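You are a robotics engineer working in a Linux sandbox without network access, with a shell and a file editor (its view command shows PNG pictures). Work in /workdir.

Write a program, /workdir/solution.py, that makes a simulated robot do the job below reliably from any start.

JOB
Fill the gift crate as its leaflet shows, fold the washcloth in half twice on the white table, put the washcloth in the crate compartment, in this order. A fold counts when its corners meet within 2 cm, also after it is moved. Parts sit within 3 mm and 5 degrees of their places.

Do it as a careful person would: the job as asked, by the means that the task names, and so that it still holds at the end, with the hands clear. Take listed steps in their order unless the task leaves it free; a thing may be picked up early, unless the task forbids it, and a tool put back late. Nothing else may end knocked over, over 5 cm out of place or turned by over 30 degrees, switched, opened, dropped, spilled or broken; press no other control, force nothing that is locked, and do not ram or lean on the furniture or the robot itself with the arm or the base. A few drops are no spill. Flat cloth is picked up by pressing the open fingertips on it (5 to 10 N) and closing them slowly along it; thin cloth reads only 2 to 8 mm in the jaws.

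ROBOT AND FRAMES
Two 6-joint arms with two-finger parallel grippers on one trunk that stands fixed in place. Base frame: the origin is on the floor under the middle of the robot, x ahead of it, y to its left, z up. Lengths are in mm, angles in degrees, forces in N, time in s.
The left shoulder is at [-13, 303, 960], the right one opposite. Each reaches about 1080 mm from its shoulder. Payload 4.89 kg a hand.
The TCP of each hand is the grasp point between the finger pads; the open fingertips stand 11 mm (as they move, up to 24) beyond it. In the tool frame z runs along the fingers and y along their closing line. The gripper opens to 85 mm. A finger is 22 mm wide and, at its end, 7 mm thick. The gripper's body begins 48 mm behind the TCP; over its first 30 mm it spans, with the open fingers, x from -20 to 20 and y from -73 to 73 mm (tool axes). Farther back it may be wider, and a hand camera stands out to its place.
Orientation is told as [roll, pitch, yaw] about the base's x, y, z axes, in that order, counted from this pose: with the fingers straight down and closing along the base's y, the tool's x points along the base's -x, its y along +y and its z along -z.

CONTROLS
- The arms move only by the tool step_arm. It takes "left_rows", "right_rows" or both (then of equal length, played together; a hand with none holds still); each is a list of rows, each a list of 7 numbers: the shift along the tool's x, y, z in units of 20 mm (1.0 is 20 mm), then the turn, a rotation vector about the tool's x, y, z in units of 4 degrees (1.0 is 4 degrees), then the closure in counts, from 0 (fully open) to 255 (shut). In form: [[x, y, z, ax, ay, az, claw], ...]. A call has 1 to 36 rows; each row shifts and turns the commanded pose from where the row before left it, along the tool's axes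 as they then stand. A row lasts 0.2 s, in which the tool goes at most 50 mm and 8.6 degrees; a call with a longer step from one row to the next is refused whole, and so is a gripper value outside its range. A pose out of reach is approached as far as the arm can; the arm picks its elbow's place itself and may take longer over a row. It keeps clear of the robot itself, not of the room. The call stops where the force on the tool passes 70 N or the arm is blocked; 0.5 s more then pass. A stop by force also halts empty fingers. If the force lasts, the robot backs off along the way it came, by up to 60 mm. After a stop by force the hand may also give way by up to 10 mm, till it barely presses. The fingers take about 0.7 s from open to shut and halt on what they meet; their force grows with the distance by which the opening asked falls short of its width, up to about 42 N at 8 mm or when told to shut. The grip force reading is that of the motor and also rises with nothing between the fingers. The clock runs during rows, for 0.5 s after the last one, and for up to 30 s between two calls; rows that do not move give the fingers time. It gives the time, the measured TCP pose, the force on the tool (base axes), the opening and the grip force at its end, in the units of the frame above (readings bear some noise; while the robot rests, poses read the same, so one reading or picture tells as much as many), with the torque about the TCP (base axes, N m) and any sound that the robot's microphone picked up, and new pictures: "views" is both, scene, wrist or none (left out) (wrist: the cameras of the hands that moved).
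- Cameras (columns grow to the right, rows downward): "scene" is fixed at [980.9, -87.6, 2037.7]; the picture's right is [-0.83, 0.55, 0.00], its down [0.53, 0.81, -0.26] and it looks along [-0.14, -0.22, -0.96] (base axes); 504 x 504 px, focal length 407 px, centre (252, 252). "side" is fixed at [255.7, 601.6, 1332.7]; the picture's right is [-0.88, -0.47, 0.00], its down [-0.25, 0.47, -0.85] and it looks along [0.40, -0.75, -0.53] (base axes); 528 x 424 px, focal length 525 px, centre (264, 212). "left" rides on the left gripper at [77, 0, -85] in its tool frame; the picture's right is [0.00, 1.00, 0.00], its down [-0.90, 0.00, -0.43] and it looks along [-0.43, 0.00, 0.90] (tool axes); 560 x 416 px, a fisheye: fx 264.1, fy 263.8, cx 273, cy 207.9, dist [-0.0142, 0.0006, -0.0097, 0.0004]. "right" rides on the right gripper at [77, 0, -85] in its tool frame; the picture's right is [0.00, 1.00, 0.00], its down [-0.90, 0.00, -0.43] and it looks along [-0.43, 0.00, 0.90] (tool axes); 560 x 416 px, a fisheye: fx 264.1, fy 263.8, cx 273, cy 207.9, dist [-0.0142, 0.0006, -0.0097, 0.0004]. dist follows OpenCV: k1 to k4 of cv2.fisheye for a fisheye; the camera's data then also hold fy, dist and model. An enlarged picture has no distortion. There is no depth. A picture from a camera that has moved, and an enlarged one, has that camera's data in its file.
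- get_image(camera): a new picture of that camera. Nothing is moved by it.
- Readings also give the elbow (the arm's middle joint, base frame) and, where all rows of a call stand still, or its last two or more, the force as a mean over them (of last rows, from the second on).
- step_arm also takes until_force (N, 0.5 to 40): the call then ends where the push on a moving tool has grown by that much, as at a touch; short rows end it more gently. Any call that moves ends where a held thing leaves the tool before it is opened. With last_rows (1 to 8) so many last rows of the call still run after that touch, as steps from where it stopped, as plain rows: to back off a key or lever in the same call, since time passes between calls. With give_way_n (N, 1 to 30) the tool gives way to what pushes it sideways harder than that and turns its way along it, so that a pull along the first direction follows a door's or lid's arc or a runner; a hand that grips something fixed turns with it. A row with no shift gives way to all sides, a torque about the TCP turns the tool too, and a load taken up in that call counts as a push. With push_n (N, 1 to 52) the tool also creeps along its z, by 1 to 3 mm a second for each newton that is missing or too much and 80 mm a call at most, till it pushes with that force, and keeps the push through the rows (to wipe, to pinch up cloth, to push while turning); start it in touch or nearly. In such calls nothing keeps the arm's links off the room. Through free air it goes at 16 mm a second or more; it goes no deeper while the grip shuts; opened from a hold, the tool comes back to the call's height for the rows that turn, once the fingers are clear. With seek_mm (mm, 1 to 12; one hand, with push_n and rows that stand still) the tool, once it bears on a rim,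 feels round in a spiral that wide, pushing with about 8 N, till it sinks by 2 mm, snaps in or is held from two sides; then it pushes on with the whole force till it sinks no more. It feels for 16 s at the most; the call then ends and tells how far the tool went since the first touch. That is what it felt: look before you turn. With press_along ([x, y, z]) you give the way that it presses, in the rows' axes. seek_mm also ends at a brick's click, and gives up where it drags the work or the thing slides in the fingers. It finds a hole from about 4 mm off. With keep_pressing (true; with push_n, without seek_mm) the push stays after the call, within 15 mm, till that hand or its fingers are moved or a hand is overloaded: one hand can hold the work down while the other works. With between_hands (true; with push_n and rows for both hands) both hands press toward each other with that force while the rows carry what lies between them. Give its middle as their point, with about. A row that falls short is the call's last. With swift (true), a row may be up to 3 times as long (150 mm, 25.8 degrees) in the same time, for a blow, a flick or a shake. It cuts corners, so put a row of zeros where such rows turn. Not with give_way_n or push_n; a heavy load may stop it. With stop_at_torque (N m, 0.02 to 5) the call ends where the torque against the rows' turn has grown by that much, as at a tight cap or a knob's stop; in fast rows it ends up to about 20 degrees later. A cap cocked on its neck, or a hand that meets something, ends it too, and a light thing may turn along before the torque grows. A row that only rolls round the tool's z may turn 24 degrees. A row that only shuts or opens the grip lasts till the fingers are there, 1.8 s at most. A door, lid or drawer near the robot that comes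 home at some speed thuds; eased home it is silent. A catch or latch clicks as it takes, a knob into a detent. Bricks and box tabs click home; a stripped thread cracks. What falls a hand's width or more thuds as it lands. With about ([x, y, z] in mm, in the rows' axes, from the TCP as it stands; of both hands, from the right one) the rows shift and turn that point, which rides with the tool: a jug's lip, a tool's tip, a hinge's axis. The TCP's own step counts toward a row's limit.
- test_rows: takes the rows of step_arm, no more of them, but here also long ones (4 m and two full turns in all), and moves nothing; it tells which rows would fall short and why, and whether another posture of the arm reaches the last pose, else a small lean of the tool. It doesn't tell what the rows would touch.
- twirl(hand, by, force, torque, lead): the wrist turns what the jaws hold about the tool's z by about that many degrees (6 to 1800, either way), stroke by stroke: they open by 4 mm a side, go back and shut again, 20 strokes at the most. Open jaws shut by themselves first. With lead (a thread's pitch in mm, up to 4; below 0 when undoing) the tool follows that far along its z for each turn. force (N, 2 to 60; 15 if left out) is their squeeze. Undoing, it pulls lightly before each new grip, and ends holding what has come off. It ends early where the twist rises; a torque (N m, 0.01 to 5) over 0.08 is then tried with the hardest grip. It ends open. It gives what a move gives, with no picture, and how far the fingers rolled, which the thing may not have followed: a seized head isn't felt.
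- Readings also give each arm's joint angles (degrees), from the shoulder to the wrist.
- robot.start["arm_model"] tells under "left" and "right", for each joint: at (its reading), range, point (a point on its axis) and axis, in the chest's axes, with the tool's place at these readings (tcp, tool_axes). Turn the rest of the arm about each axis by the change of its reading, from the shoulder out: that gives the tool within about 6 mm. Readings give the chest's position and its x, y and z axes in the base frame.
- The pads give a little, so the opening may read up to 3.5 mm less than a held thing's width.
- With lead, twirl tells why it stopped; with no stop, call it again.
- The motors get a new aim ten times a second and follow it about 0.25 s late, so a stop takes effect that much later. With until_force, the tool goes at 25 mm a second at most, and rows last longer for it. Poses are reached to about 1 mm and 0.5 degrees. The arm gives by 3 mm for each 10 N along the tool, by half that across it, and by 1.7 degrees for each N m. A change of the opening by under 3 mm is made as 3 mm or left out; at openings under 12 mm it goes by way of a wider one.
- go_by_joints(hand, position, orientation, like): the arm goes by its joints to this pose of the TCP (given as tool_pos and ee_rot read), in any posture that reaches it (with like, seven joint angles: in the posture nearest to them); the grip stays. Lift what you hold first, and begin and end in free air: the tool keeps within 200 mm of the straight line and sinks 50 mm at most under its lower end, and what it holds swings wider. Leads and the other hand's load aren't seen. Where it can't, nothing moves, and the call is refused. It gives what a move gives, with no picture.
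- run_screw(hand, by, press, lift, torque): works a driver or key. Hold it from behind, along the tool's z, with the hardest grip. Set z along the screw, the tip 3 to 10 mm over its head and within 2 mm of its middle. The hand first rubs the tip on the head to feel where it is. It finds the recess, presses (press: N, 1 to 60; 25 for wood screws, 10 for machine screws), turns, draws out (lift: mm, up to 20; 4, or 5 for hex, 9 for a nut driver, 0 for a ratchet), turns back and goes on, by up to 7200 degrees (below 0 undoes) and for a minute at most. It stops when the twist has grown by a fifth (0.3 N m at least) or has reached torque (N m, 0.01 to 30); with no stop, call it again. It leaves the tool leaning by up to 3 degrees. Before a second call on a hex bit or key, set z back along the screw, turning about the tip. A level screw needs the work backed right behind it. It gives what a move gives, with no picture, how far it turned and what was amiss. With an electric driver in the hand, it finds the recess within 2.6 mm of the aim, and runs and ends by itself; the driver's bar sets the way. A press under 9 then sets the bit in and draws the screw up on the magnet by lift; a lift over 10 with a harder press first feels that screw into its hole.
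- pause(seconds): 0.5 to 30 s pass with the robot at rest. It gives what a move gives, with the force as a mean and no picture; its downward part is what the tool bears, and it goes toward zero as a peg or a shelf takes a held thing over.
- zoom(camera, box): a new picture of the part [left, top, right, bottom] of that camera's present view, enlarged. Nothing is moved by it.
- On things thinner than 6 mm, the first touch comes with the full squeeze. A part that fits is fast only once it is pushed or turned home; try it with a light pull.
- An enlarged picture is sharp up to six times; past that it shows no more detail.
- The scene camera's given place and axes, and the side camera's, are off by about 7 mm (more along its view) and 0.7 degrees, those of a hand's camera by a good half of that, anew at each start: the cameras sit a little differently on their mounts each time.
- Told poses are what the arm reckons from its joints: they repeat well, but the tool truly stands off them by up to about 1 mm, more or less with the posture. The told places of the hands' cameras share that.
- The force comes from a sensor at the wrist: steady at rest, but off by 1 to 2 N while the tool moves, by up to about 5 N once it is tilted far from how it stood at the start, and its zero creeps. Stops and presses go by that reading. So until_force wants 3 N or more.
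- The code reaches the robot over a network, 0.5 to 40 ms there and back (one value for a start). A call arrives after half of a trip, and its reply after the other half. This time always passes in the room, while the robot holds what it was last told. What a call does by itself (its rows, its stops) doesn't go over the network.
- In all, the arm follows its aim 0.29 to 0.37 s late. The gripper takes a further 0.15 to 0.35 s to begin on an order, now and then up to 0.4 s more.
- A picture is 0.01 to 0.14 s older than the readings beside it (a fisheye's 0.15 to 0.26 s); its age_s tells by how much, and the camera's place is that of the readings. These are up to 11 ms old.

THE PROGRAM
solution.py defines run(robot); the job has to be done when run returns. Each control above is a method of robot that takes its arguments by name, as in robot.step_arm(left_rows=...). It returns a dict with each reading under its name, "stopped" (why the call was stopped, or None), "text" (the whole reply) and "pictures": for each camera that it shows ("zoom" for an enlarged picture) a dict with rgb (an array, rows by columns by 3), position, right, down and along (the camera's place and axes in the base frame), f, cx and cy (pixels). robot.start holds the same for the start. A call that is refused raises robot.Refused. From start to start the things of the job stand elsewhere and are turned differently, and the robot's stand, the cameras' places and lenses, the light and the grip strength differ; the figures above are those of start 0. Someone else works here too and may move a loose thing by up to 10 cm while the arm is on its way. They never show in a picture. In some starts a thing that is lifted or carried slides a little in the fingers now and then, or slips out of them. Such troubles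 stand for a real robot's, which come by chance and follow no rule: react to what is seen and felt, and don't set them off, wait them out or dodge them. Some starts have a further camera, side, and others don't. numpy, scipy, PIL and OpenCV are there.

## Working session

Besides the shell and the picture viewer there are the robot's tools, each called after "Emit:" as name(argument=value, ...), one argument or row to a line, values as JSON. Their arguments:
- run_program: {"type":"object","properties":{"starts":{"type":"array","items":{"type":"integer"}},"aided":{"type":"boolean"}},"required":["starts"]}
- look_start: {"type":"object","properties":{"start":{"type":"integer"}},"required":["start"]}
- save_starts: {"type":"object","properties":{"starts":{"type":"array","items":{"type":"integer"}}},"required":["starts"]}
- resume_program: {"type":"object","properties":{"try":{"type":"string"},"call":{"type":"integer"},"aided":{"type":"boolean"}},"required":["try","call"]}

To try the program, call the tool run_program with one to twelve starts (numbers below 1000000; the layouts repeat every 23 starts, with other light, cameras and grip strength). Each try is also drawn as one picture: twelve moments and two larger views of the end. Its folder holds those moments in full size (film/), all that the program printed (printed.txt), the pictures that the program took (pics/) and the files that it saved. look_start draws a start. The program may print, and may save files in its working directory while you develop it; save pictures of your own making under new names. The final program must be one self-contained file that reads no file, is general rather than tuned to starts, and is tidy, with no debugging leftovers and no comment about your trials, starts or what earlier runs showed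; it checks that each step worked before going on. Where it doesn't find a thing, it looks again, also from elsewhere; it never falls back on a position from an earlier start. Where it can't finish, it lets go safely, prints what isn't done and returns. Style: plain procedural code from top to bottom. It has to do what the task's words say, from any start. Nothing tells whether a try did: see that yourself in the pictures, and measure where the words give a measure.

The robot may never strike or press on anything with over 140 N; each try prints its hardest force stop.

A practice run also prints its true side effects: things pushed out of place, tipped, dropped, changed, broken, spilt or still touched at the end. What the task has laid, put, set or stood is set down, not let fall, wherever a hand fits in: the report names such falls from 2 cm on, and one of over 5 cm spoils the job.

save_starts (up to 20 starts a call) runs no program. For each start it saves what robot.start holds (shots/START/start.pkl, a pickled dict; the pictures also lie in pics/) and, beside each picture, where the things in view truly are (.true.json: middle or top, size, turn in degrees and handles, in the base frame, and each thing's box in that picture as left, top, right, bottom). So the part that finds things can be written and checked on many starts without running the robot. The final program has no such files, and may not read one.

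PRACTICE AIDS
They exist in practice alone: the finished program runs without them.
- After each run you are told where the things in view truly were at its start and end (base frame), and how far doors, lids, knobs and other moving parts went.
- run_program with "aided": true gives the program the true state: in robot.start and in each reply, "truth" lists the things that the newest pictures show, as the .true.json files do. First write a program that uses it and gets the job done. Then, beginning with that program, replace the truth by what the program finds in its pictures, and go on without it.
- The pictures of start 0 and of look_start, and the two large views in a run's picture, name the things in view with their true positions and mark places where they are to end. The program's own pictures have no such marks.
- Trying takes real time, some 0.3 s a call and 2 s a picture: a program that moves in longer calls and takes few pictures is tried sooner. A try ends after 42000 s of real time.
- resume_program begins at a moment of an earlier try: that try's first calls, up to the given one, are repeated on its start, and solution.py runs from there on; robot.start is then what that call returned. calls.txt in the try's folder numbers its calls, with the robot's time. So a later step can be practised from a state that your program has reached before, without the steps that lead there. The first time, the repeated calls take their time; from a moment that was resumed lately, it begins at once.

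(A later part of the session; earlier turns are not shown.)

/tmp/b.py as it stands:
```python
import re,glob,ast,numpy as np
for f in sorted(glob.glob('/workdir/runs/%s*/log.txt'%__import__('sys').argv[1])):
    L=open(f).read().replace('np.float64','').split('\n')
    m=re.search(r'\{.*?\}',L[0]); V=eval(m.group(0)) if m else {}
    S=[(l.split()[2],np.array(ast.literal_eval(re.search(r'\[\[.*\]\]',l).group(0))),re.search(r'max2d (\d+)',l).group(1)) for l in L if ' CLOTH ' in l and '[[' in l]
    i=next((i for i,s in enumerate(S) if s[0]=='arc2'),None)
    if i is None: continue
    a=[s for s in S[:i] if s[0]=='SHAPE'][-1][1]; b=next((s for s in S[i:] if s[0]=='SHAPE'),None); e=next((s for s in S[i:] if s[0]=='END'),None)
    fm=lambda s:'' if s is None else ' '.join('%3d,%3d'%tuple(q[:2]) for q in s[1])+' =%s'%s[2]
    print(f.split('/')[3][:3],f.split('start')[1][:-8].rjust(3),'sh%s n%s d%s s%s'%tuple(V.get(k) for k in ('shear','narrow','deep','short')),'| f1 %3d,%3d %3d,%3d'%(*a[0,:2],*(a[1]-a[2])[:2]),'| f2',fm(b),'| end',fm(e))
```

Emit:
run_program(
  starts=[180,203,226,249,272,68,91,61,80,36,40,43],
  aided=true,
)

```text
start 180: the program ran to its end; ended at 493 s after 271 calls; force stops 0; side effects: none; picture: runs/027_start180/film.png
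truly, at the start (base frame, mm): bamboo soap dish middle [548.0, 523.0, 750.0], turned -69.0 degrees; honey soap middle [631.0, 343.0, 752.0], turned 154.0 degrees; bath salts jar middle [909.0, 123.0, 768.0], turned 155.0 degrees; pink bath tablet middle [789.0, 239.0, 752.0], turned -50.0 degrees; bath oil vial middle [765.0, 163.0, 772.0], turned 3.0 degrees; washcloth middle [541.0, 700.0, 755.0], its own corners [[603.0, 754.0, 747.0], [639.0, 664.0, 743.0], [397.0, 668.0, 743.0], [512.0, 841.0, 743.0]], 43% lying open; white table top [744.0, 642.0, 740.0], turned -45.0 degrees; crate compartment top [751.0, 486.0, 746.0], turned -45.0 degrees
truly, at the end (base frame, mm): bamboo soap dish middle [830.0, 350.0, 762.0], turned -45.0 degrees; honey soap middle [831.0, 350.0, 778.0], turned 135.0 degrees; bath salts jar middle [881.0, 420.0, 780.0], turned -164.0 degrees; pink bath tablet middle [933.0, 368.0, 764.0], turned -71.0 degrees; bath oil vial middle [884.0, 297.0, 784.0], turned -23.0 degrees; washcloth middle [470.0, 457.0, 753.0], its own corners [[466.0, 374.0, 761.0], [469.0, 370.0, 731.0], [467.0, 368.0, 736.0], [465.0, 367.0, 749.0]], 26% lying open; white table top [744.0, 642.0, 740.0], turned -45.0 degrees; crate compartment top [751.0, 486.0, 746.0], turned -45.0 degrees; gift crate middle [807.0, 430.0, 757.0], turned -45.0 degrees
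Stopped: the washcloth does not lie folded in the compartment. Not in place: washcloth.

start 203: the program ran to its end; ended at 555 s after 306 calls; force stops 0; side effects: none; picture: runs/027_start203/film.png
truly, at the start (base frame, mm): bamboo soap dish middle [547.0, 523.0, 750.0], turned -69.0 degrees; honey soap middle [631.0, 343.0, 752.0], turned 154.0 degrees; bath salts jar middle [909.0, 123.0, 768.0], turned 155.0 degrees; pink bath tablet middle [789.0, 240.0, 752.0], turned -49.0 degrees; bath oil vial middle [765.0, 163.0, 772.0], turned 3.0 degrees; washcloth middle [541.0, 700.0, 755.0], its own corners [[602.0, 754.0, 747.0], [639.0, 664.0, 743.0], [397.0, 668.0, 743.0], [512.0, 841.0, 743.0]], 43% lying open; white table top [744.0, 642.0, 740.0], turned -45.0 degrees; crate compartment top [751.0, 486.0, 746.0], turned -45.0 degrees
truly, at the end (base frame, mm): bamboo soap dish middle [827.0, 349.0, 762.0], turned -45.0 degrees; honey soap middle [827.0, 349.0, 778.0], turned 136.0 degrees; bath salts jar middle [878.0, 420.0, 780.0], turned -163.0 degrees; pink bath tablet middle [929.0, 370.0, 764.0], turned -67.0 degrees; bath oil vial middle [881.0, 298.0, 784.0], turned -22.0 degrees; washcloth middle [462.0, 467.0, 753.0], its own corners [[454.0, 383.0, 779.0], [458.0, 382.0, 731.0], [464.0, 383.0, 739.0], [461.0, 372.0, 768.0]], 28% lying open; white table top [744.0, 642.0, 740.0], turned -45.0 degrees; crate compartment top [747.0, 486.0, 746.0], turned -45.0 degrees; gift crate middle [804.0, 430.0, 757.0], turned -45.0 degrees
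Stopped: enough. Not in place: washcloth.

start 226: the program ran to its end; ended at 466 s after 269 calls; force stops 0; side effects: none; picture: runs/027_start226/film.png
truly, at the start (base frame, mm): bamboo soap dish middle [548.0, 523.0, 750.0], turned -69.0 degrees; honey soap middle [631.0, 343.0, 752.0], turned 154.0 degrees; bath salts jar middle [909.0, 123.0, 768.0], turned 155.0 degrees; pink bath tablet middle [789.0, 239.0, 752.0], turned -50.0 degrees; bath oil vial middle [765.0, 163.0, 772.0], turned 3.0 degrees; washcloth middle [541.0, 700.0, 755.0], its own corners [[603.0, 754.0, 747.0], [639.0, 664.0, 743.0], [397.0, 668.0, 743.0], [512.0, 841.0, 743.0]], 43% lying open; white table top [744.0, 642.0, 740.0], turned -45.0 degrees; crate compartment top [751.0, 486.0, 746.0], turned -45.0 degrees
truly, at the end (base frame, mm): bamboo soap dish middle [832.0, 351.0, 762.0], turned -45.0 degrees; honey soap middle [833.0, 351.0, 778.0], turned 135.0 degrees; bath salts jar middle [882.0, 421.0, 780.0], turned -167.0 degrees; pink bath tablet middle [933.0, 371.0, 764.0], turned -70.0 degrees; bath oil vial middle [884.0, 298.0, 784.0], turned -22.0 degrees; washcloth middle [477.0, 457.0, 753.0], its own corners [[472.0, 371.0, 768.0], [469.0, 370.0, 740.0], [479.0, 367.0, 746.0], [471.0, 366.0, 755.0]], 27% lying open; white table top [744.0, 642.0, 740.0], turned -45.0 degrees; crate compartment top [751.0, 487.0, 746.0], turned -45.0 degrees; gift crate middle [808.0, 431.0, 757.0], turned -45.0 degrees
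Stopped: the washcloth does not lie folded in the compartment. Not in place: washcloth.

start 249: the program ran to its end; ended at 472 s after 268 calls; force stops 0; side effects: none; picture: runs/027_start249/film.png
truly, at the start (base frame, mm): bamboo soap dish middle [548.0, 523.0, 750.0], turned -69.0 degrees; honey soap middle [631.0, 343.0, 752.0], turned 154.0 degrees; bath salts jar middle [909.0, 123.0, 768.0], turned 155.0 degrees; pink bath tablet middle [789.0, 239.0, 752.0], turned -50.0 degrees; bath oil vial middle [765.0, 163.0, 772.0], turned 3.0 degrees; washcloth middle [541.0, 700.0, 755.0], its own corners [[603.0, 754.0, 747.0], [639.0, 664.0, 743.0], [397.0, 668.0, 743.0], [512.0, 841.0, 743.0]], 43% lying open; white table top [744.0, 642.0, 740.0], turned -45.0 degrees; crate compartment top [751.0, 486.0, 746.0], turned -45.0 degrees
truly, at the end (base frame, mm): bamboo soap dish middle [829.0, 349.0, 762.0], turned -45.0 degrees; honey soap middle [830.0, 349.0, 778.0], turned 135.0 degrees; bath salts jar middle [880.0, 419.0, 780.0], turned -164.0 degrees; pink bath tablet middle [931.0, 368.0, 764.0], turned -77.0 degrees; bath oil vial middle [882.0, 296.0, 784.0], turned -23.0 degrees; washcloth middle [473.0, 455.0, 752.0], its own corners [[472.0, 369.0, 765.0], [470.0, 369.0, 735.0], [477.0, 364.0, 742.0], [468.0, 362.0, 753.0]], 26% lying open; white table top [744.0, 642.0, 740.0], turned -45.0 degrees; crate compartment top [749.0, 486.0, 746.0], turned -45.0 degrees; gift crate middle [806.0, 430.0, 757.0], turned -45.0 degrees
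Stopped: the washcloth does not lie folded in the compartment. Not in place: washcloth.

start 272: the program ran to its end; ended at 791 s after 385 calls; force stops 0; side effects: none; picture: runs/027_start272/film.png
truly, at the start (base frame, mm): bamboo soap dish middle [548.0, 523.0, 750.0], turned -69.0 degrees; honey soap middle [631.0, 343.0, 752.0], turned 154.0 degrees; bath salts jar middle [909.0, 123.0, 768.0], turned 155.0 degrees; pink bath tablet middle [789.0, 239.0, 752.0], turned -50.0 degrees; bath oil vial middle [765.0, 163.0, 772.0], turned 3.0 degrees; washcloth middle [541.0, 700.0, 755.0], its own corners [[603.0, 754.0, 747.0], [639.0, 664.0, 743.0], [397.0, 668.0, 743.0], [512.0, 841.0, 743.0]], 43% lying open; white table top [744.0, 642.0, 740.0], turned -45.0 degrees; crate compartment top [751.0, 486.0, 746.0], turned -45.0 degrees
truly, at the end (base frame, mm): bamboo soap dish middle [835.0, 354.0, 762.0], turned -45.0 degrees; honey soap middle [835.0, 354.0, 778.0], turned 135.0 degrees; bath salts jar middle [909.0, 123.0, 768.0], turned 155.0 degrees; pink bath tablet middle [789.0, 239.0, 752.0], turned -50.0 degrees; bath oil vial middle [765.0, 163.0, 772.0], turned 3.0 degrees; washcloth middle [541.0, 700.0, 755.0], its own corners [[603.0, 754.0, 747.0], [639.0, 664.0, 743.0], [397.0, 668.0, 743.0], [512.0, 841.0, 743.0]], 43% lying open; white table top [744.0, 642.0, 740.0], turned -45.0 degrees; crate compartment top [755.0, 490.0, 746.0], turned -45.0 degrees; gift crate middle [811.0, 434.0, 757.0], turned -45.0 degrees; gift set leaflet middle [1022.0, 652.0, 873.0], turned -42.0 degrees
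Stopped: the soap does not go into its place. Not in place: soap, jar, tablet, vial, washcloth.

start 68: the program ran to its end; ended at 533 s after 272 calls; force stops 0; side effects: none; picture: runs/027_start68/film.png
truly, at the start (base frame, mm): bamboo soap dish middle [712.0, -77.0, 750.0], turned 102.0 degrees; honey soap middle [700.0, -291.0, 752.0], turned 174.0 degrees; bath salts jar middle [691.0, -363.0, 768.0], turned -146.0 degrees; pink bath tablet middle [688.0, -501.0, 752.0], turned -33.0 degrees; bath oil vial middle [851.0, -491.0, 772.0], turned -140.0 degrees; washcloth middle [866.0, 163.0, 757.0], its own corners [[927.0, 173.0, 743.0], [926.0, 53.0, 743.0], [746.0, 227.0, 743.0], [937.0, 283.0, 744.0]], 39% lying open; white table top [980.0, -72.0, 740.0], turned -90.0 degrees; crate compartment top [875.0, -188.0, 746.0], turned -90.0 degrees; gift crate middle [875.0, -267.0, 757.0], turned -90.0 degrees
truly, at the end (base frame, mm): bamboo soap dish middle [833.0, -342.0, 762.0], turned -90.0 degrees; honey soap middle [833.0, -343.0, 778.0], turned 90.0 degrees; bath salts jar middle [919.0, -327.0, 780.0], turned -143.0 degrees; pink bath tablet middle [920.0, -400.0, 764.0], turned 14.0 degrees; bath oil vial middle [833.0, -415.0, 784.0], turned -157.0 degrees; washcloth middle [870.0, -193.0, 761.0], its own corners [[811.0, -267.0, 766.0], [811.0, -260.0, 754.0], [816.0, -260.0, 749.0], [799.0, -247.0, 773.0]], 27% lying open; white table top [980.0, -72.0, 740.0], turned -90.0 degrees; crate compartment top [873.0, -188.0, 746.0], turned -90.0 degrees; gift crate middle [873.0, -268.0, 757.0], turned -90.0 degrees; gift set leaflet middle [1176.0, -222.0, 873.0], turned -79.0 degrees; batch card middle [790.0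, 590.0, 890.0], turned -87.0 degrees
The crate is filled, and the washcloth lies folded in its compartment.

start 91: the program ran to its end; ended at 508 s after 270 calls; force stops 0; side effects: none; picture: runs/027_start91/film.png
truly, at the start (base frame, mm): bamboo soap dish middle [712.0, -77.0, 750.0], turned 102.0 degrees; honey soap middle [700.0, -291.0, 752.0], turned 174.0 degrees; bath salts jar middle [691.0, -363.0, 768.0], turned -146.0 degrees; pink bath tablet middle [688.0, -501.0, 752.0], turned -33.0 degrees; bath oil vial middle [851.0, -491.0, 772.0], turned -140.0 degrees; washcloth middle [866.0, 163.0, 757.0], its own corners [[927.0, 173.0, 743.0], [926.0, 53.0, 743.0], [746.0, 227.0, 743.0], [937.0, 283.0, 744.0]], 39% lying open; white table top [980.0, -72.0, 740.0], turned -90.0 degrees; crate compartment top [875.0, -188.0, 746.0], turned -90.0 degrees
truly, at the end (base frame, mm): bamboo soap dish middle [835.0, -342.0, 762.0], turned 90.0 degrees; honey soap middle [834.0, -343.0, 778.0], turned 91.0 degrees; bath salts jar middle [920.0, -328.0, 780.0], turned -153.0 degrees; pink bath tablet middle [921.0, -400.0, 764.0], turned -63.0 degrees; bath oil vial middle [836.0, -415.0, 784.0], turned -125.0 degrees; washcloth middle [877.0, -191.0, 759.0], its own corners [[817.0, -259.0, 762.0], [811.0, -252.0, 755.0], [803.0, -251.0, 749.0], [806.0, -244.0, 770.0]], 26% lying open; white table top [980.0, -72.0, 740.0], turned -90.0 degrees; crate compartment top [875.0, -188.0, 746.0], turned -90.0 degrees; gift crate middle [875.0, -267.0, 757.0], turned -90.0 degrees; gift set leaflet middle [1176.0, -222.0, 873.0], turned -79.0 degrees; batch card middle [790.0, 590.0, 890.0], turned -87.0 degrees
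The crate is filled, and the washcloth lies folded in its compartment.

start 61: the program ran to its end; ended at 808 s after 398 calls; force stops 0; side effects: none; picture: runs/027_start61/film.png
truly, at the start (base frame, mm): bamboo soap dish middle [747.0, -79.0, 750.0], turned -126.0 degrees; honey soap middle [766.0, -286.0, 752.0], turned 5.0 degrees; bath salts jar middle [719.0, -357.0, 768.0], turned -110.0 degrees; pink bath tablet middle [800.0, -592.0, 752.0], turned 164.0 degrees; bath oil vial middle [757.0, -433.0, 772.0], turned 37.0 degrees; washcloth middle [883.0, 77.0, 757.0], its own corners [[968.0, 69.0, 752.0], [943.0, -20.0, 743.0], [759.0, 139.0, 744.0], [966.0, 181.0, 744.0]], 40% lying open; white table top [1030.0, -122.0, 740.0], turned -90.0 degrees; crate compartment top [925.0, -238.0, 746.0], turned -90.0 degrees; gift crate middle [925.0, -317.0, 757.0], turned -90.0 degrees
truly, at the end (base frame, mm): bamboo soap dish middle [887.0, -383.0, 762.0], turned 90.0 degrees; honey soap middle [754.0, -271.0, 752.0], turned 180.0 degrees; bath salts jar middle [719.0, -357.0, 768.0], turned -110.0 degrees; pink bath tablet middle [800.0, -592.0, 752.0], turned 164.0 degrees; bath oil vial middle [757.0, -433.0, 772.0], turned 37.0 degrees; washcloth middle [883.0, 77.0, 757.0], its own corners [[968.0, 69.0, 752.0], [943.0, -20.0, 743.0], [759.0, 139.0, 744.0], [966.0, 181.0, 744.0]], 40% lying open; white table top [1030.0, -122.0, 740.0], turned -90.0 degrees; crate compartment top [929.0, -229.0, 746.0], turned -90.0 degrees; gift crate middle [928.0, -308.0, 757.0], turned -90.0 degrees; batch card middle [840.0, 540.0, 890.0], turned -87.0 degrees
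Stopped: the soap does not go into its place. Not in place: soap, jar, tablet, vial, washcloth.

start 80: the program ran to its end; ended at 499 s after 270 calls; force stops 0; side effects: none; picture: runs/027_start80/film.png
truly, at the start (base frame, mm): bamboo soap dish middle [712.0, -161.0, 750.0], turned 60.0 degrees; honey soap middle [726.0, -348.0, 752.0], turned 85.0 degrees; bath salts jar middle [710.0, -457.0, 768.0], turned 15.0 degrees; pink bath tablet middle [644.0, -447.0, 752.0], turned 179.0 degrees; bath oil vial middle [720.0, -634.0, 772.0], turned 53.0 degrees; washcloth middle [864.0, 34.0, 757.0], its own corners [[938.0, 84.0, 743.0], [978.0, -5.0, 743.0], [736.0, 22.0, 743.0], [834.0, 168.0, 743.0]], 37% lying open; white table top [980.0, -172.0, 740.0], turned -90.0 degrees; crate compartment top [875.0, -288.0, 746.0], turned -90.0 degrees
truly, at the end (base frame, mm): bamboo soap dish middle [835.0, -442.0, 762.0], turned -89.0 degrees; honey soap middle [834.0, -442.0, 778.0], turned 91.0 degrees; bath salts jar middle [921.0, -427.0, 780.0], turned 15.0 degrees; pink bath tablet middle [920.0, -500.0, 764.0], turned 151.0 degrees; bath oil vial middle [834.0, -514.0, 784.0], turned 41.0 degrees; washcloth middle [876.0, -292.0, 759.0], its own corners [[812.0, -361.0, 762.0], [811.0, -357.0, 755.0], [812.0, -353.0, 749.0], [806.0, -350.0, 773.0]], 26% lying open; white table top [980.0, -172.0, 740.0], turned -90.0 degrees; crate compartment top [875.0, -288.0, 746.0], turned -90.0 degrees; gift crate middle [875.0, -367.0, 757.0], turned -90.0 degrees; gift set leaflet middle [1163.0, -195.0, 873.0], turned -81.0 degrees; batch card middle [790.0, 490.0, 890.0], turned -87.0 degrees
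The crate is filled, and the washcloth lies folded in its compartment.

start 36: the program ran to its end; ended at 720 s after 356 calls; force stops 0; side effects: none; picture: runs/027_start36/film.png
truly, at the start (base frame, mm): bamboo soap dish middle [725.0, -34.0, 750.0], turned 109.0 degrees; honey soap middle [708.0, -266.0, 752.0], turned -77.0 degrees; bath salts jar middle [649.0, -387.0, 768.0], turned -35.0 degrees; pink bath tablet middle [716.0, -487.0, 752.0], turned -105.0 degrees; bath oil vial middle [824.0, -554.0, 772.0], turned -76.0 degrees; washcloth middle [767.0, 96.0, 756.0], its own corners [[848.0, 123.0, 743.0], [857.0, 11.0, 743.0], [629.0, 122.0, 745.0], [817.0, 216.0, 744.0]], 41% lying open; white table top [980.0, -122.0, 740.0], turned -90.0 degrees; crate compartment top [875.0, -238.0, 746.0], turned -90.0 degrees; gift crate middle [875.0, -317.0, 757.0], turned -90.0 degrees
truly, at the end (base frame, mm): bamboo soap dish middle [838.0, -391.0, 762.0], turned -90.0 degrees; honey soap middle [838.0, -391.0, 778.0], turned 90.0 degrees; bath salts jar middle [923.0, -377.0, 780.0], turned -41.0 degrees; pink bath tablet middle [923.0, -449.0, 764.0], turned -79.0 degrees; bath oil vial middle [837.0, -466.0, 784.0], turned -104.0 degrees; washcloth middle [880.0, -245.0, 759.0], its own corners [[813.0, -304.0, 771.0], [812.0, -307.0, 749.0], [812.0, -310.0, 755.0], [816.0, -311.0, 764.0]], 27% lying open; white table top [980.0, -122.0, 740.0], turned -90.0 degrees; crate compartment top [878.0, -239.0, 746.0], turned -90.0 degrees; gift crate middle [877.0, -318.0, 757.0], turned -90.0 degrees; gift set leaflet middle [1154.0, -165.0, 873.0], turned -91.0 degrees; batch card middle [790.0, 540.0, 890.0], turned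 -87.0 degrees
The crate is filled, and the washcloth lies folded in its compartment.

start 40: the program ran to its end; ended at 687 s after 347 calls; force stops 0; side effects: none; picture: runs/027_start40/film.png
truly, at the start (base frame, mm): bamboo soap dish middle [798.0, -69.0, 750.0], turned 161.0 degrees; honey soap middle [758.0, -293.0, 752.0], turned -104.0 degrees; bath salts jar middle [749.0, -603.0, 768.0], turned -162.0 degrees; pink bath tablet middle [749.0, -448.0, 752.0], turned 108.0 degrees; bath oil vial middle [766.0, -199.0, 772.0], turned 145.0 degrees; washcloth middle [877.0, 147.0, 756.0], its own corners [[952.0, 177.0, 746.0], [967.0, 67.0, 743.0], [736.0, 171.0, 744.0], [922.0, 272.0, 744.0]], 40% lying open; white table top [1030.0, -122.0, 740.0], turned -90.0 degrees; crate compartment top [925.0, -238.0, 746.0], turned -90.0 degrees
truly, at the end (base frame, mm): bamboo soap dish middle [888.0, -391.0, 762.0], turned 90.0 degrees; honey soap middle [889.0, -390.0, 778.0], turned 90.0 degrees; bath salts jar middle [973.0, -377.0, 780.0], turned -96.0 degrees; pink bath tablet middle [974.0, -449.0, 764.0], turned 64.0 degrees; bath oil vial middle [889.0, -465.0, 784.0], turned 63.0 degrees; washcloth middle [921.0, -245.0, 758.0], its own corners [[858.0, -308.0, 771.0], [858.0, -308.0, 749.0], [857.0, -311.0, 755.0], [861.0, -313.0, 763.0]], 26% lying open; white table top [1030.0, -122.0, 740.0], turned -90.0 degrees; crate compartment top [926.0, -237.0, 746.0], turned -89.0 degrees; gift crate middle [927.0, -317.0, 757.0], turned -89.0 degrees; gift set leaflet middle [1217.0, -319.0, 873.0], turned -92.0 degrees; batch card middle [840.0, 540.0, 890.0], turned -87.0 degrees
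The crate is filled, and the washcloth lies folded in its compartment.

start 43: the program ran to its end; ended at 543 s after 272 calls; force stops 0; side effects: none; picture: runs/027_start43/film.png
truly, at the start (base frame, mm): bamboo soap dish middle [770.0, -34.0, 750.0], turned 62.0 degrees; honey soap middle [752.0, -243.0, 752.0], turned -137.0 degrees; bath salts jar middle [757.0, -372.0, 768.0], turned -45.0 degrees; pink bath tablet middle [760.0, -559.0, 752.0], turned -170.0 degrees; bath oil vial middle [730.0, -467.0, 772.0], turned 9.0 degrees; washcloth middle [825.0, 60.0, 758.0], its own corners [[905.0, 85.0, 744.0], [910.0, -16.0, 743.0], [693.0, 87.0, 744.0], [871.0, 181.0, 743.0]], 39% lying open; white table top [1030.0, -122.0, 740.0], turned -90.0 degrees; crate compartment top [925.0, -238.0, 746.0], turned -90.0 degrees; gift crate middle [925.0, -317.0, 757.0], turned -90.0 degrees
truly, at the end (base frame, mm): bamboo soap dish middle [886.0, -392.0, 762.0], turned 90.0 degrees; honey soap middle [885.0, -392.0, 778.0], turned -90.0 degrees; bath salts jar middle [970.0, -377.0, 780.0], turned -40.0 degrees; pink bath tablet middle [971.0, -449.0, 764.0], turned 176.0 degrees; bath oil vial middle [885.0, -464.0, 784.0], turned -78.0 degrees; washcloth middle [929.0, -242.0, 758.0], its own corners [[860.0, -295.0, 772.0], [862.0, -305.0, 749.0], [862.0, -308.0, 755.0], [865.0, -309.0, 768.0]], 27% lying open; white table top [1030.0, -122.0, 740.0], turned -90.0 degrees; crate compartment top [925.0, -238.0, 746.0], turned -90.0 degrees; gift crate middle [925.0, -317.0, 757.0], turned -90.0 degrees; gift set leaflet middle [1218.0, -276.0, 873.0], turned -84.0 degrees; batch card middle [840.0, 540.0, 890.0], turned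 -87.0 degrees
The crate is filled, and the washcloth lies folded in its compartment.
```

```bash
cd /workdir/dev; sed -i "s#glob.glob('/workdir/runs/01\[789\]\*/log.txt')+glob.glob('/workdir/runs/02\[04\]\*/log.txt')#glob.glob('/workdir/runs/%s*/log.txt'%__import__('sys').argv[1])#" /tmp/b.py; cp /tmp/b.py stat.py.txt; python3 /tmp/b.py 027; tail -qn1 /workdir/runs/027*/printed.txt
```

```text
027 180 shNone nNone dNone sNone | f1   1,  2  -1,-21 | f2  -2,  0   0,  0   5,  4 =9 | end 
027 203 shNone nNone dNone sNone | f1   9, -3   1, -6 | f2   9, -3   3, -7   6,  6 =14 | end 
027 226 shNone nNone dNone sNone | f1   9, -2  -2,-20 | f2   5, -8   0, -4   4, -1 =10 | end 
027 249 shNone nNone dNone sNone | f1   3, -6  -4,-17 | f2   2, -7  -4, -2   6, -2 =11 | end 
027  36 shNone nNone dNone sNone | f1   2,  4   4,-15 | f2  -1,  0   1, -1   2,  3 =5 | end   0, -3   4, -4   1,  3 =8
027  40 shNone nNone dNone sNone | f1   2,  3   1,-16 | f2   0, -1  -1,  0   0,  2 =3 | end  -1, -3   3, -5   0,  0 =6
027  43 shNone nNone dNone sNone | f1   2,  3   4,-11 | f2  -2,  1   2,  0   1, 10 =10 | end   0, -3   3, -4  -2, 10 =15
027  68 shNone nNone dNone sNone | f1   2,  2  10,-11 | f2  -1,  1   3, -8  -1,  8 =17 | end  -5,  0  -5, -7 -17, 13 =23
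027  80 shNone nNone dNone sNone | f1   6, -1   5,-13 | f2   2, -1   0, -6   1,  1 =7 | end  -1, -4   0, -8  -6,  3 =13
027  91 shNone nNone dNone sNone | f1   4,  6   5,-15 | f2   1,  5   6, -3   1,  8 =12 | end   8, -1  13, -8   3,  7 =19
Stopped: the washcloth does not lie folded in the compartment. Not in place: washcloth.
Stopped: enough. Not in place: washcloth.
Stopped: the washcloth does not lie folded in the compartment. Not in place: washcloth.
Stopped: the washcloth does not lie folded in the compartment. Not in place: washcloth.
Stopped: the soap does not go into its place. Not in place: soap, jar, tablet, vial, washcloth.
The crate is filled, and the washcloth lies folded in its compartment.
The crate is filled, and the washcloth lies folded in its compartment.
The crate is filled, and the washcloth lies folded in its compartment.
Stopped: the soap does not go into its place. Not in place: soap, jar, tablet, vial, washcloth.
The crate is filled, and the washcloth lies folded in its compartment.
The crate is filled, and the washcloth lies folded in its compartment.
The crate is filled, and the washcloth lies folded in its compartment.
```

```bash
cd /workdir/runs; for r in 027_start272 027_start61; do echo == $r; grep -v -E " move | look " $r/log.txt | cut -c1-175 | sed 's/  */ /g' | head -60; done
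```

```text
== 027_start272
0.0 crate scene [807.5 424.4] 44.59418343004321 0.7772397094430993
6.5 crate left [ 869.3 -256.6] 0.3359737098324277 0.6464891041162227
17.5 calibrated 0.5041666666666667 [0.3 8.9 1.7] [ 870.5 -257.5] 0.47445176702788117
21.9 crate left [ 872. -258.5] 0.3436518857180699 0.8208232445520581
32.8 calibrated 0.7134404057480981 [2.4 3.9 0.6] [ 873.8 -257.1] 0.30080667586898774
37.1 front -256.0 step 0.40
37.1 spot dish left [755.1 -8.5 740. ] 66.0 q 0.86
37.1 spot soap left [ 687.4 -195.3 740. ] 109.3 q 0.96
37.1 spot jar left [ 729.9 -550.2 740. ] -163.6 q 0.76
37.1 spot tablet left [ 726.8 -379.2 740. ] 89.8 q 0.91
37.1 spot vial left [ 655.1 -419.1 740. ] 50.3 q 0.71
37.1 PLAN dish (array([ 755.1, -8.5, 768.7, -114. , 0. , -0. ]), array([ 834.2, -331.3, 780.7, -89.7, 0. , -0. ]), 56, True)
43.9 spot soap left [ 925.6 -180.3 740. ] 115.5 q 0.22
43.9 close dish [759.5 -9. 740. ] 65.9 q 0.99 ERR [2.1 3.3 0. ] -0.5 tilt 0
51.5 grip 47 [(56.0, 38.3, [0.1, -0.7, 2.2])] 
57.4 track crate [ 878.3 -256.5] 0.3 q 0.72 true [ 877.3 -261.1 757. ] -89.6
64.5 lowered, above 5.8
67.0 FELT 0.0 above -0.0
69.2 grip 63 [(63.2, 0.0, [0.1, 0.1, 0.9])] 
78.2 track crate [ 877.1 -256.9] 0.27 q 0.91 true [ 878.7 -261.1 757. ] -89.6
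78.2 located dish [ 837.5 -333.6 756.8] lean 0 q 0.72 ERR [-1.4 2. -5.2] -0.5 tilt 0
78.2 SEATED dish [-2.6 -0. -5.2] -0.4
78.2 PLAN soap (array([ 687.4, -195.3, 770.6, -70.7, 0. , -0. ]), array([ 837.4, -332. , 796.6, -90.1, 0. , -0. ]), 45, True)
99.2 close soap [ 690.4 -194.3 740. ] 109.0 q 0.76 ERR [0.3 4.5 0.5] -0.4 tilt 0
106.9 grip 36 [(44.8, 31.5, [-0.2, 0.1, 0.8])] 
112.3 track crate [ 880. -256.5] 0.34 q 0.90 true [ 878.7 -261.1 757. ] -89.6
119.3 lowered, above 6.3
123.9 FELT 0.5 above 0.3
125.9 grip 52 [(52.0, 0.0, [-0.3, 0.2, 0.9])] 
135.7 track crate [ 877.5 -257.6] 0.28 q 1.00 true [ 879.4 -261.8 757. ] -89.6
135.7 located soap [ 839.6 -332.9 777.3] lean 6 q 0.70 ERR [-2.1 4.1 -0.7] -0.6 tilt 0
135.7 PLAN soap (array([ 841. , -330.4, 797.8, -89.9, -3.7, 10.2]), array([ 704.5, -274.6, 772.8, -45. , 0. , 15. ]), 45, False)
156.6 spot jar left [ 737.5 -537.8 740. ] 105.5 q 0.45
156.6 spot tablet left [ 730.9 -378.3 740. ] -139.1 q 0.74
156.6 spot vial left [ 657.4 -418.7 740. ] -143.9 q 0.73
156.6 close soap [ 842.7 -330.8 764.9] 90.4 q 0.62 ERR [ 1.8 5.2 -0.7] -0.0 tilt 0
164.5 grip 36 [(45.5, 32.2, [-0.4, -1.6, 0.7])] 
176.2 lowered, above 2.8
177.9 grip 52 [(52.0, 0.0, [1.6, 1.0, 0.2])] 
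187.5 located soap [ 711.9 -280.4 752.5] lean 0 q 0.79 ERR [0.7 0.9 0.5] 0.2 tilt 0
187.5 PLAN soap (array([ 711.9, -280.4, 770.6, -45.4, 0. , -0. ]), array([ 837.9, -332.8, 796.6, -90.1, 0. , -0. ]), 45, True)
206.6 spot tablet left [ 728. -379.1 740. ] 115.7 q 0.71
206.6 spot vial left [ 650.2 -392.9 740. ] 65.3 q 0.00
206.6 close soap [ 710. -277.1 740. ] 134.7 q 0.66 ERR [-1.2 4.2 0.5] 0.3 tilt 0
215.0 grip 36 [(44.8, 38.4, [-0.4, 0.0, 1.1])] 
220.8 track crate [ 882.5 -257. ] 0.65 q 0.88 true [ 881.5 -261. 757. ] -89.6
228.3 lowered, above 0.5
230.0 grip 52 [(52.0, 0.0, [0.2, -0.2, 1.2])] 
239.0 track crate [ 878.8 -257.8] 0.6 q 1.00 true [ 881.5 -261. 757. ] -89.6
239.0 located soap [ 840.2 -334.2 777.9] lean 11 q 0.72 ERR [-3. 2.8 -0.1] 0.0 tilt 0
239.0 PLAN soap (array([ 840.3, -334.6, 792.4, 0.4, 1.3, 4.3]), array([ 706.9, -275.9, 766.7, -45. , 0. , 15. ]), 72, False)
256.4 spot jar left [ 745.8 -519.6 740. ] 126.3 q 0.03
256.4 spot tablet left [ 726.6 -381.6 740. ] 75.1 q 0.97
256.4 spot vial left [881.3 -29.3 740. ] 170.5 q 0.03
256.4 close soap [ 839.5 -334.7 765.7] 90.3 q 0.65 ERR [-1.4 2. -0.1] -0.1 tilt 0
264.2 grip 63 [(72.0, 31.8, [0.4, -0.1, 1.5])] 
276.2 lowered, above 3.8
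277.9 grip 79 [(79.2, 0.1, [0.9, 1.1, 0.5])] 
288.2 located soap [ 711.7 -278. 745.2] lean 9 q 0.73 ERR [ 0.5 0.5 -6.8] 1.4 tilt 0
288.2 PLAN soap (array([ 711.5, -278.9, 759.7, -43.2, 3.1, -6.5]), array([ 710.6, -279.6, 766.7, -45. , 0. , -15. ]), 72, False)
== 027_start61
0.0 crate scene [ 924.4 -313.5] 0.05586818367845868 0.87409200968523
4.9 crate right [ 920.5 -316.9] -0.3510415182710129 0.6616541353383458
16.6 calibrated 0.6864053377814846 [-4. -3.3 -6.2] [ 922. -320.3] 0.0025735422577431817
20.7 front -254.0 step 0.34
20.7 spot dish right [747.9 -85.3 740. ] 54.4 q 0.80
20.7 spot soap right [ 764.3 -289. 740. ] -174.9 q 0.89
20.7 spot jar right [ 720.3 -360. 740. ] 88.9 q 0.87
20.7 spot tablet right [ 797.8 -595.3 740. ] 101.7 q 0.95
20.7 spot vial right [ 755.6 -437.4 740. ] -153.2 q 0.68
20.7 PLAN dish (array([747.9, -85.3, 768.7, 54.4, 0. , -0. ]), array([ 882. , -394.3, 780.7, -90. , 0. , -0. ]), 56, True)
26.0 spot soap right [ 767. -283.1 740. ] 164.5 q 0.23
26.0 spot vial right [846.1 -24.9 740. ] 150.5 q 0.00
26.0 close dish [748.2 -82.4 740. ] 54.4 q 0.94 ERR [ 1.3 -2.7 0. ] 0.5 tilt 0
33.2 grip 47 [(56.0, 23.6, [-0.8, 0.1, 0.5])] 
43.4 track crate [ 922.5 -315.1] 0.06 q 0.76 true [ 924.7 -317.9 757. ] -90.1
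50.7 lowered, above 6.9
55.5 FELT 0.5 above 0.6
57.4 grip 63 [(63.2, 0.1, [-0.9, 0.9, 0.2])] 
67.1 track crate [ 920.7 -318.5] -0.06 q 0.89 true [ 923.7 -316.9 757. ] -90.1
67.1 located dish [ 882.7 -391. 757.2] lean 0 q 0.69 ERR [-0.9 -1.1 -4.8] 0.2 tilt 0
67.1 SEATED dish [ 1.5 -2.1 -4.8] 0.2
67.1 PLAN soap (array([ 764.3, -289. , 770.6, 5.1, 0. , -0. ]), array([ 881.7, -391.5, 796.6, -89.9, 0. , -0. ]), 45, True)
87.4 spot jar right [ 717.9 -360.2 740. ] -151.1 q 0.69
87.4 spot tablet right [ 800.4 -598.2 740. ] 145.0 q 1.00
87.4 spot vial right [ 756.8 -438.1 740. ] 120.5 q 0.59
87.4 close soap [ 765.1 -287.8 740. ] -174.5 q 0.74 ERR [-0.6 -1.1 0.5] 0.6 tilt 0
95.3 grip 36 [(44.9, 28.7, [-0.4, 0.3, 0.4])] 
101.0 track crate [ 921.1 -313.9] 0.0 q 0.83 true [ 923.7 -316.9 757. ] -90.1
107.8 lowered, above 4.8
112.8 FELT 0.5 above 0.3
114.4 grip 52 [(52.0, 0.2, [-1.2, -0.3, 0.2])] 
124.8 track crate [ 919.7 -317.7] -0.06 q 0.93 true [ 921.7 -315.9 757. ] -90.1
124.8 located soap [ 881.1 -391.2 781. ] lean 24 q 0.73 ERR [-1.5 -2.3 3. ] -0.2 tilt 0
124.8 PLAN soap (array([ 884.6, -391. , 795. , -0.3, -1. , -9.4]), array([ 747.4, -279. , 766.7, 30. , 0. , 15. ]), 72, False)
144.5 spot jar right [ 715.8 -360.2 740. ] 91.0 q 0.77
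144.5 spot tablet right [ 798.6 -595.3 740. ] 85.0 q 0.77
144.5 spot vial right [ 755.2 -436.4 740. ] 145.3 q 0.79
144.5 close soap [ 876.3 -391.7 769.6] 90.0 q 0.65 ERR [-1.1 -2.6 3. ] 0.1 tilt 0
152.0 grip 63 [(72.0, 23.3, [-1.4, 0.3, 0.6])] 
162.4 lowered, above 9.9
164.0 grip 79 [(79.2, 0.1, [-0.7, 0.6, 0.8])] 
174.2 located soap [ 753.7 -276.6 752.5] lean 0 q 0.76 ERR [ 0. -1.9 0.5] 0.6 tilt 0
174.2 PLAN soap (array([ 753.7, -276.6, 770.6, -58.5, 0. , -0. ]), array([ 880.6, -390.6, 796.6, -89.9, 0. , -0. ]), 45, True)
194.7 spot jar right [ 701.1 -331.4 740. ] 60.8 q 0.00
194.7 close soap [ 751.3 -273.1 740. ] 120.8 q 0.74 ERR [-2.4 1.6 0.5] -0.1 tilt 0
202.5 grip 36 [(44.9, 28.6, [-0.9, 0.3, 0.4])] 
208.2 track crate [ 920. -312.9] -0.11 q 0.85 true [ 921.7 -315.9 757. ] -90.1
215.0 lowered, above 4.2
217.4 FELT 0.0 above 0.1
219.5 grip 52 [(52.0, 0.1, [-0.2, -0.1, 0.1])] 
229.3 track crate [ 920.3 -318.2] -0.05 q 0.93 true [ 921.7 -315.9 757. ] -90.1
229.3 located soap [ 881.2 -389.3 778. ] lean 9 q 0.73 ERR [ 0.6 -1.4 0. ] -0.4 tilt 0
229.3 PLAN soap (array([ 881.5, -388.9, 792.5, -0.5, -1.6, -5.7]), array([ 753. , -278.2, 766.7, -0. , 0. , -15. ]), 72, False)
247.6 spot jar right [ 716.3 -359.4 740. ] 97.3 q 0.86
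247.6 spot tablet right [ 798.2 -597.1 740. ] 89.3 q 0.81
247.6 spot vial right [ 755.2 -436.1 740. ] 140.1 q 0.83
247.6 close soap [ 882.3 -385.3 765.7] 89.0 q 0.63 ERR [-0.4 3. 0. ] -0.9 tilt 0
255.0 grip 63 [(72.4, 23.5, [-0.4, -2.3, 1.3])] 
266.0 lowered, above 4.9
267.6 grip 79 [(79.6, 0.0, [-0.5, -0.8, 0.6])] 
```

```bash
cd /workdir/dev; sed -n 55,270p p/g_parts.py
```

```text
def find_crate(robot):
    """Finds the crate with the leading hand's camera, from over its last place or from beside that. Gives that view."""
    hand = lead_hand()
    for offset in ((-50, 0, 0), (-50, 120, 0), (-120, -60, 0)):
        view = look_at(robot, hand, world['crate'][:3, 3] + offset, 0, 380, 5)
        if hand not in mount:
            find_fingers(view)
        if spot_crate(view):
            return view
    raise RuntimeError('the crate is not to be seen')


def track_crate(view):
    """Updates the crate's pose from a close picture. Tells whether it was seen."""
    for span, turn in ((12, 4), (60, 16)):
        pose, quality = fit(view, 'crate', world['crate'], span, np.arange(-turn, turn + 1, 2))
        LOG('track crate', pose[:2, 3], round(heading(pose[:, 0]), 2), 'q %.2f' % quality, TRC(pose))
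        if quality > 0.64:
            note_crate(pose)
            return True
    return False


def find_part(robot, name, expected):
    """Looks at a part from three sides and notes how it lies. If it is not near the expected pose, looks all round."""
    hand = lead_hand()
    world.pop(name, None)
    for outlook in (None, (-120, -60, 0), (-120, 230, 0), (-60, -200, -50), (0, 0, 0), (-40, -60, 60), (-100, 120, -60)):
        if outlook is not None:
            view = look_at(robot, hand, world['crate'][:3, 3] + [*outlook[:2], 0], outlook[2], 300, 10)
            expected = patch_of(view, name)
        if expected is None:
            continue
        middle = middle_of(name, expected)
        views = [look_at(robot, hand, middle, yaw + chance.uniform(-8, 8), 230, tilt) for yaw, tilt in ((-42, 20), (0, 0), (42, 20))]
        if np.all(np.abs(carried(np.linalg.inv(world['crate']), middle)[:2]) < (110, 190)) and not track_crate(views[1]):
            find_crate(robot)
        pose, quality = locate(views, name, expected)
        LOG('located', name, middle_of(name, pose), 'lean %.0f' % np.degrees(np.arccos(min(1, pose[2, 2]))), 'q %.2f' % quality, TR(name, pose))
        if quality > 0.6:
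            world[name] = pose
            return
    raise RuntimeError('the %s is not to be seen' % name)


def survey(robot):
    """Finds the crate and the table's edge, calibrates the leading hand's camera, and notes where the parts stand."""
    sight_crate(robot)
    hand = lead_hand()
    park(robot, other_hand(hand))
    for _ in range(4):
        views = [find_crate(robot)]
        views += [look_at(robot, hand, world['crate'][:3, 3] + [-35, -60, 20], yaw, 260) for yaw in (80, -80)]
        quality = calibrate(views[0], views)
        LOG('calibrated', quality, mount[hand][:3, 3], world['crate'][:2, 3], heading(world['crate'][:, 0]))
        edge = np.array([world['crate'][0, 3] - 150, work_line(), TABLE])
        if abs(heading(world['crate'][:, 0])) > 1:
            square_up()
        elif quality > 0.65 and any(spot_table(look_at(robot, hand, edge - [0, y, 0], 0, 330)) for y in (115, 35)):
            break
    else:
        raise RuntimeError('the crate and the table cannot be measured')
    for name in SIZE:
        if not any(spot(view, name) for view in views):
            find_part(robot, name, None)


# ---------------------------------------------------------------- filling the crate

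def drag_clear(robot, name):
    """Draws a part that the fingers do not fit round into the open, with the shut fingertips on its top. Gives its new pose."""
    hand = lead_hand()
    start, middle = world[name], middle_of(name, world[name])
    top = middle + UP * (min(SIZE[name] / (2 * np.abs(start[2, :3]) + 1e-6)) - 6 * (name == 'dish'))
    outline = middle + (carried(start, body_points(name)) - middle) * 0.9 + 5 * UP

    def room(way):
        front, right = (outline + way).min(0)[:2] - [table['front'] + 15, world['crate'][1, 3] - WALL + 15]
        return min(front, right, clearance(np.vstack([outline + gone * unit(way) for gone in np.arange(10, np.linalg.norm(way) + 1, 5)]), name))

    def serves(way):
        world[name] = placed(way) @ start
        return plan_for(name) is not None

    ways = [length * toward(angle) for length in (25, 50, 80, 120) for angle in range(0, 360, 30)]
    ways.sort(key=lambda way: 0.05 * (way[0] / 2 + np.linalg.norm(way)) - min(room(way), 5))
    way = next((way for way in ways if room(way) > 0 and serves(way)), ways[0])
    poses = [tip_pose(top + 3 * UP, yaw, 0, tilt) for tilt in (0, 15, 30) for yaw in range(-90, 91, 15)]
    pose = max(poses, key=lambda pose: room_for(name, frame(pose), 0) - 0.05 * pose[5])
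    LOG('DRAG', name, way, pose)
    if go_over(robot, hand, pose + 60 * RISE, width=0):
        move(robot, {hand: pose - 10 * RISE}, step=4, until_force=3)
        move(robot, {hand: here(hand) + [*way, 0, 0, 0]}, step=5, push_n=6, press_along=downward(hand))
    move(robot, {hand: here(hand) + 60 * RISE}, step=20)
    return placed(way) @ start


def holds(width):
    return -5 < now[lead_hand() + '_grip_width'] - width < 3


def take(robot, name, tool, width):
    """Looks at the part from just over it and grips it. Gives its pose in the tool's axes, or None if it is not held."""
    hand = lead_hand()
    expected = world[name]
    hover = 40 + carried(expected, body_points(name))[:, 2].max() - carried(expected, UP * GRIP_AT[name])[2]
    if not go_over(robot, hand, clear_of(tool, hover), width=min(width + 16, 85)):
        return None
    view = look(robot, hand)
    for other in SIZE:
        if other != name and other not in seated:
            spot(view, other)
    turns = (0,) if name in DRUMS and upright(name) else np.arange(-9, 10, 3)
    pose, quality = fit(view, name, expected, 14 if upright(name) else 4, turns, placed(middle_of(name, expected)))
    LOG('close', name, pose[:3, 3], round(heading(pose[:, 0]), 1), 'q %.2f' % quality, TR(name, pose))
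    tool = pose @ np.linalg.inv(expected) @ tool
    if quality < 0.45 or room_for(name, tool, width + 16) < 1:
        return None
    move(robot, {hand: clear_of(tool, hover)})
    if move(robot, {hand: pose_of(tool)}, step=5, until_force=6):
        move(robot, {hand: pose_of(tool)})
    if np.linalg.norm(here(hand)[:3] - tool[:3, 3]) > 4:
        return None
    grip(robot, [hand], width - 9)
    return np.linalg.inv(tool) @ pose if holds(width) else None


def lower(robot, pose):
    """Lowers the leading hand till what it holds bears on something. Gives how far over the pose that is."""
    hand = lead_hand()
    if move(robot, {hand: pose + 18 * RISE}, step=5, until_force=5):
        move(robot, {hand: pose + 15 * RISE})
        move(robot, {hand: pose - 4 * RISE}, step=1.5, until_force=3)
    LOG('lowered, above %.1f' % (here(hand)[2] - pose[2]))
    return here(hand)[2] - pose[2]


def feel_in(robot, pose, idle):
    """Slides a part that bears on the rim in a widening spiral under a light push, till it sinks."""
    hand = lead_hand()
    rim = here(hand)[2]
    for turns in np.arange(0, 4, 0.5):
        level = here(hand)[2]
        spiral = [pose[:3] + (0.8 + each) * toward(360 * each) for each in turns + np.arange(0.1, 0.55, 0.1)]
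        move(robot, *[{hand: np.array([x, y, level, *pose[3:]])} for x, y, _ in spiral], step=0.7,
             push_n=max(1, 5 + idle), press_along=downward(hand))
        if here(hand)[2] < rim - 4 or now['stopped']:
            break
    LOG('FELT', turns, 'above %.1f' % (here(hand)[2] - pose[2]))


def carry(robot, name, held, goal, width, to_seat):
    """Carries the held part till the tool is at the goal, and lets it bear there. After a stop, lowers it where it is."""
    hand = lead_hand()
    goal = np.linalg.inv(world['crate']) @ goal
    arrived = move(robot, *way_between(name, held, width, here(hand), pose_of(world['crate'] @ goal)), step=22)
    if not holds(width):
        return
    if not arrived:
        move(robot, {hand: here(hand) - 90 * RISE}, step=3, until_force=4)
        return
    over_seat = to_seat and track_crate(look(robot, hand))
    pose = pose_of(world['crate'] @ goal)
    move(robot, {hand: pose + RISE * (here(hand)[2] - pose[2])}, step=10)
    idle = now[hand + '_force'][2]
    if lower(robot, pose) > 2.5 and over_seat and holds(width):
        feel_in(robot, pose, idle)


def shift_part(robot, name, tool, goal, width, to_seat):
    """Moves a part once: to its seat, or to where it can be taken better. Gives the pose at which it should be now."""
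    hand = lead_hand()
    expected, held = world[name], take(robot, name, tool, width)
    if held is not None:
        carry(robot, name, held, goal, width, to_seat)
        expected = measured(hand) @ held
    grip(robot, [hand], min(max(width + 7, jaws[hand]), 85))
    move(robot, {hand: clear_of(measured(hand), 45)}, step=15)
    return expected


def in_seat(name):
    """Tells whether the part, as last seen, sits down in its seat, and notes it if so."""
    off = np.linalg.inv(seat_of(name)) @ world[name]
    turn = 0 if name in DRUMS else wrapped(heading(off[:, 0]), 180)
    seated.pop(name, None)
    if upright(name) and np.hypot(*off[:2, 3]) < 4 and off[2, 3] < 4 and abs(turn) < 4:
        seated[name] = np.linalg.inv(world['crate']) @ seat_of(name) @ placed([*np.clip(off[:2, 3], -1, 1), 0], UP * turn)
        world[name] = world['crate'] @ seated[name]
        LOG('SEATED', name, off[:3, 3], round(turn, 1))
    return name in seated


def put_part(robot, name):
    """Shifts a part till it is seen in its seat; drags it if two grasps in a row fail. Gives how many shifts it took."""
    in_vain = 0
    for shifts in range(14):
        if in_seat(name):
            return shifts
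        before = middle_of(name, world[name])
        plan = plan_for(name) if in_vain % 3 < 2 else None
        LOG('PLAN', name, plan and (pose_of(plan[0]), pose_of(plan[1]), *plan[2:]))
        find_part(robot, name, shift_part(robot, name, *plan) if plan else drag_clear(robot, name))
        in_vain = in_vain + 1 if np.linalg.norm(middle_of(name, world[name]) - before) < 4 else 0
    raise RuntimeError('the %s does not go into its place' % name)


def fill_crate(robot):
    """Puts the parts in. Where one gave trouble, those put in before it are looked at again; the dish is under the soap."""
    for count, name in enumerate(SIZE):
        if put_part(robot, name) > 1:
            for other in list(SIZE)[1:count]:
                find_part(robot, other, world[other])
                put_part(robot, other)
```

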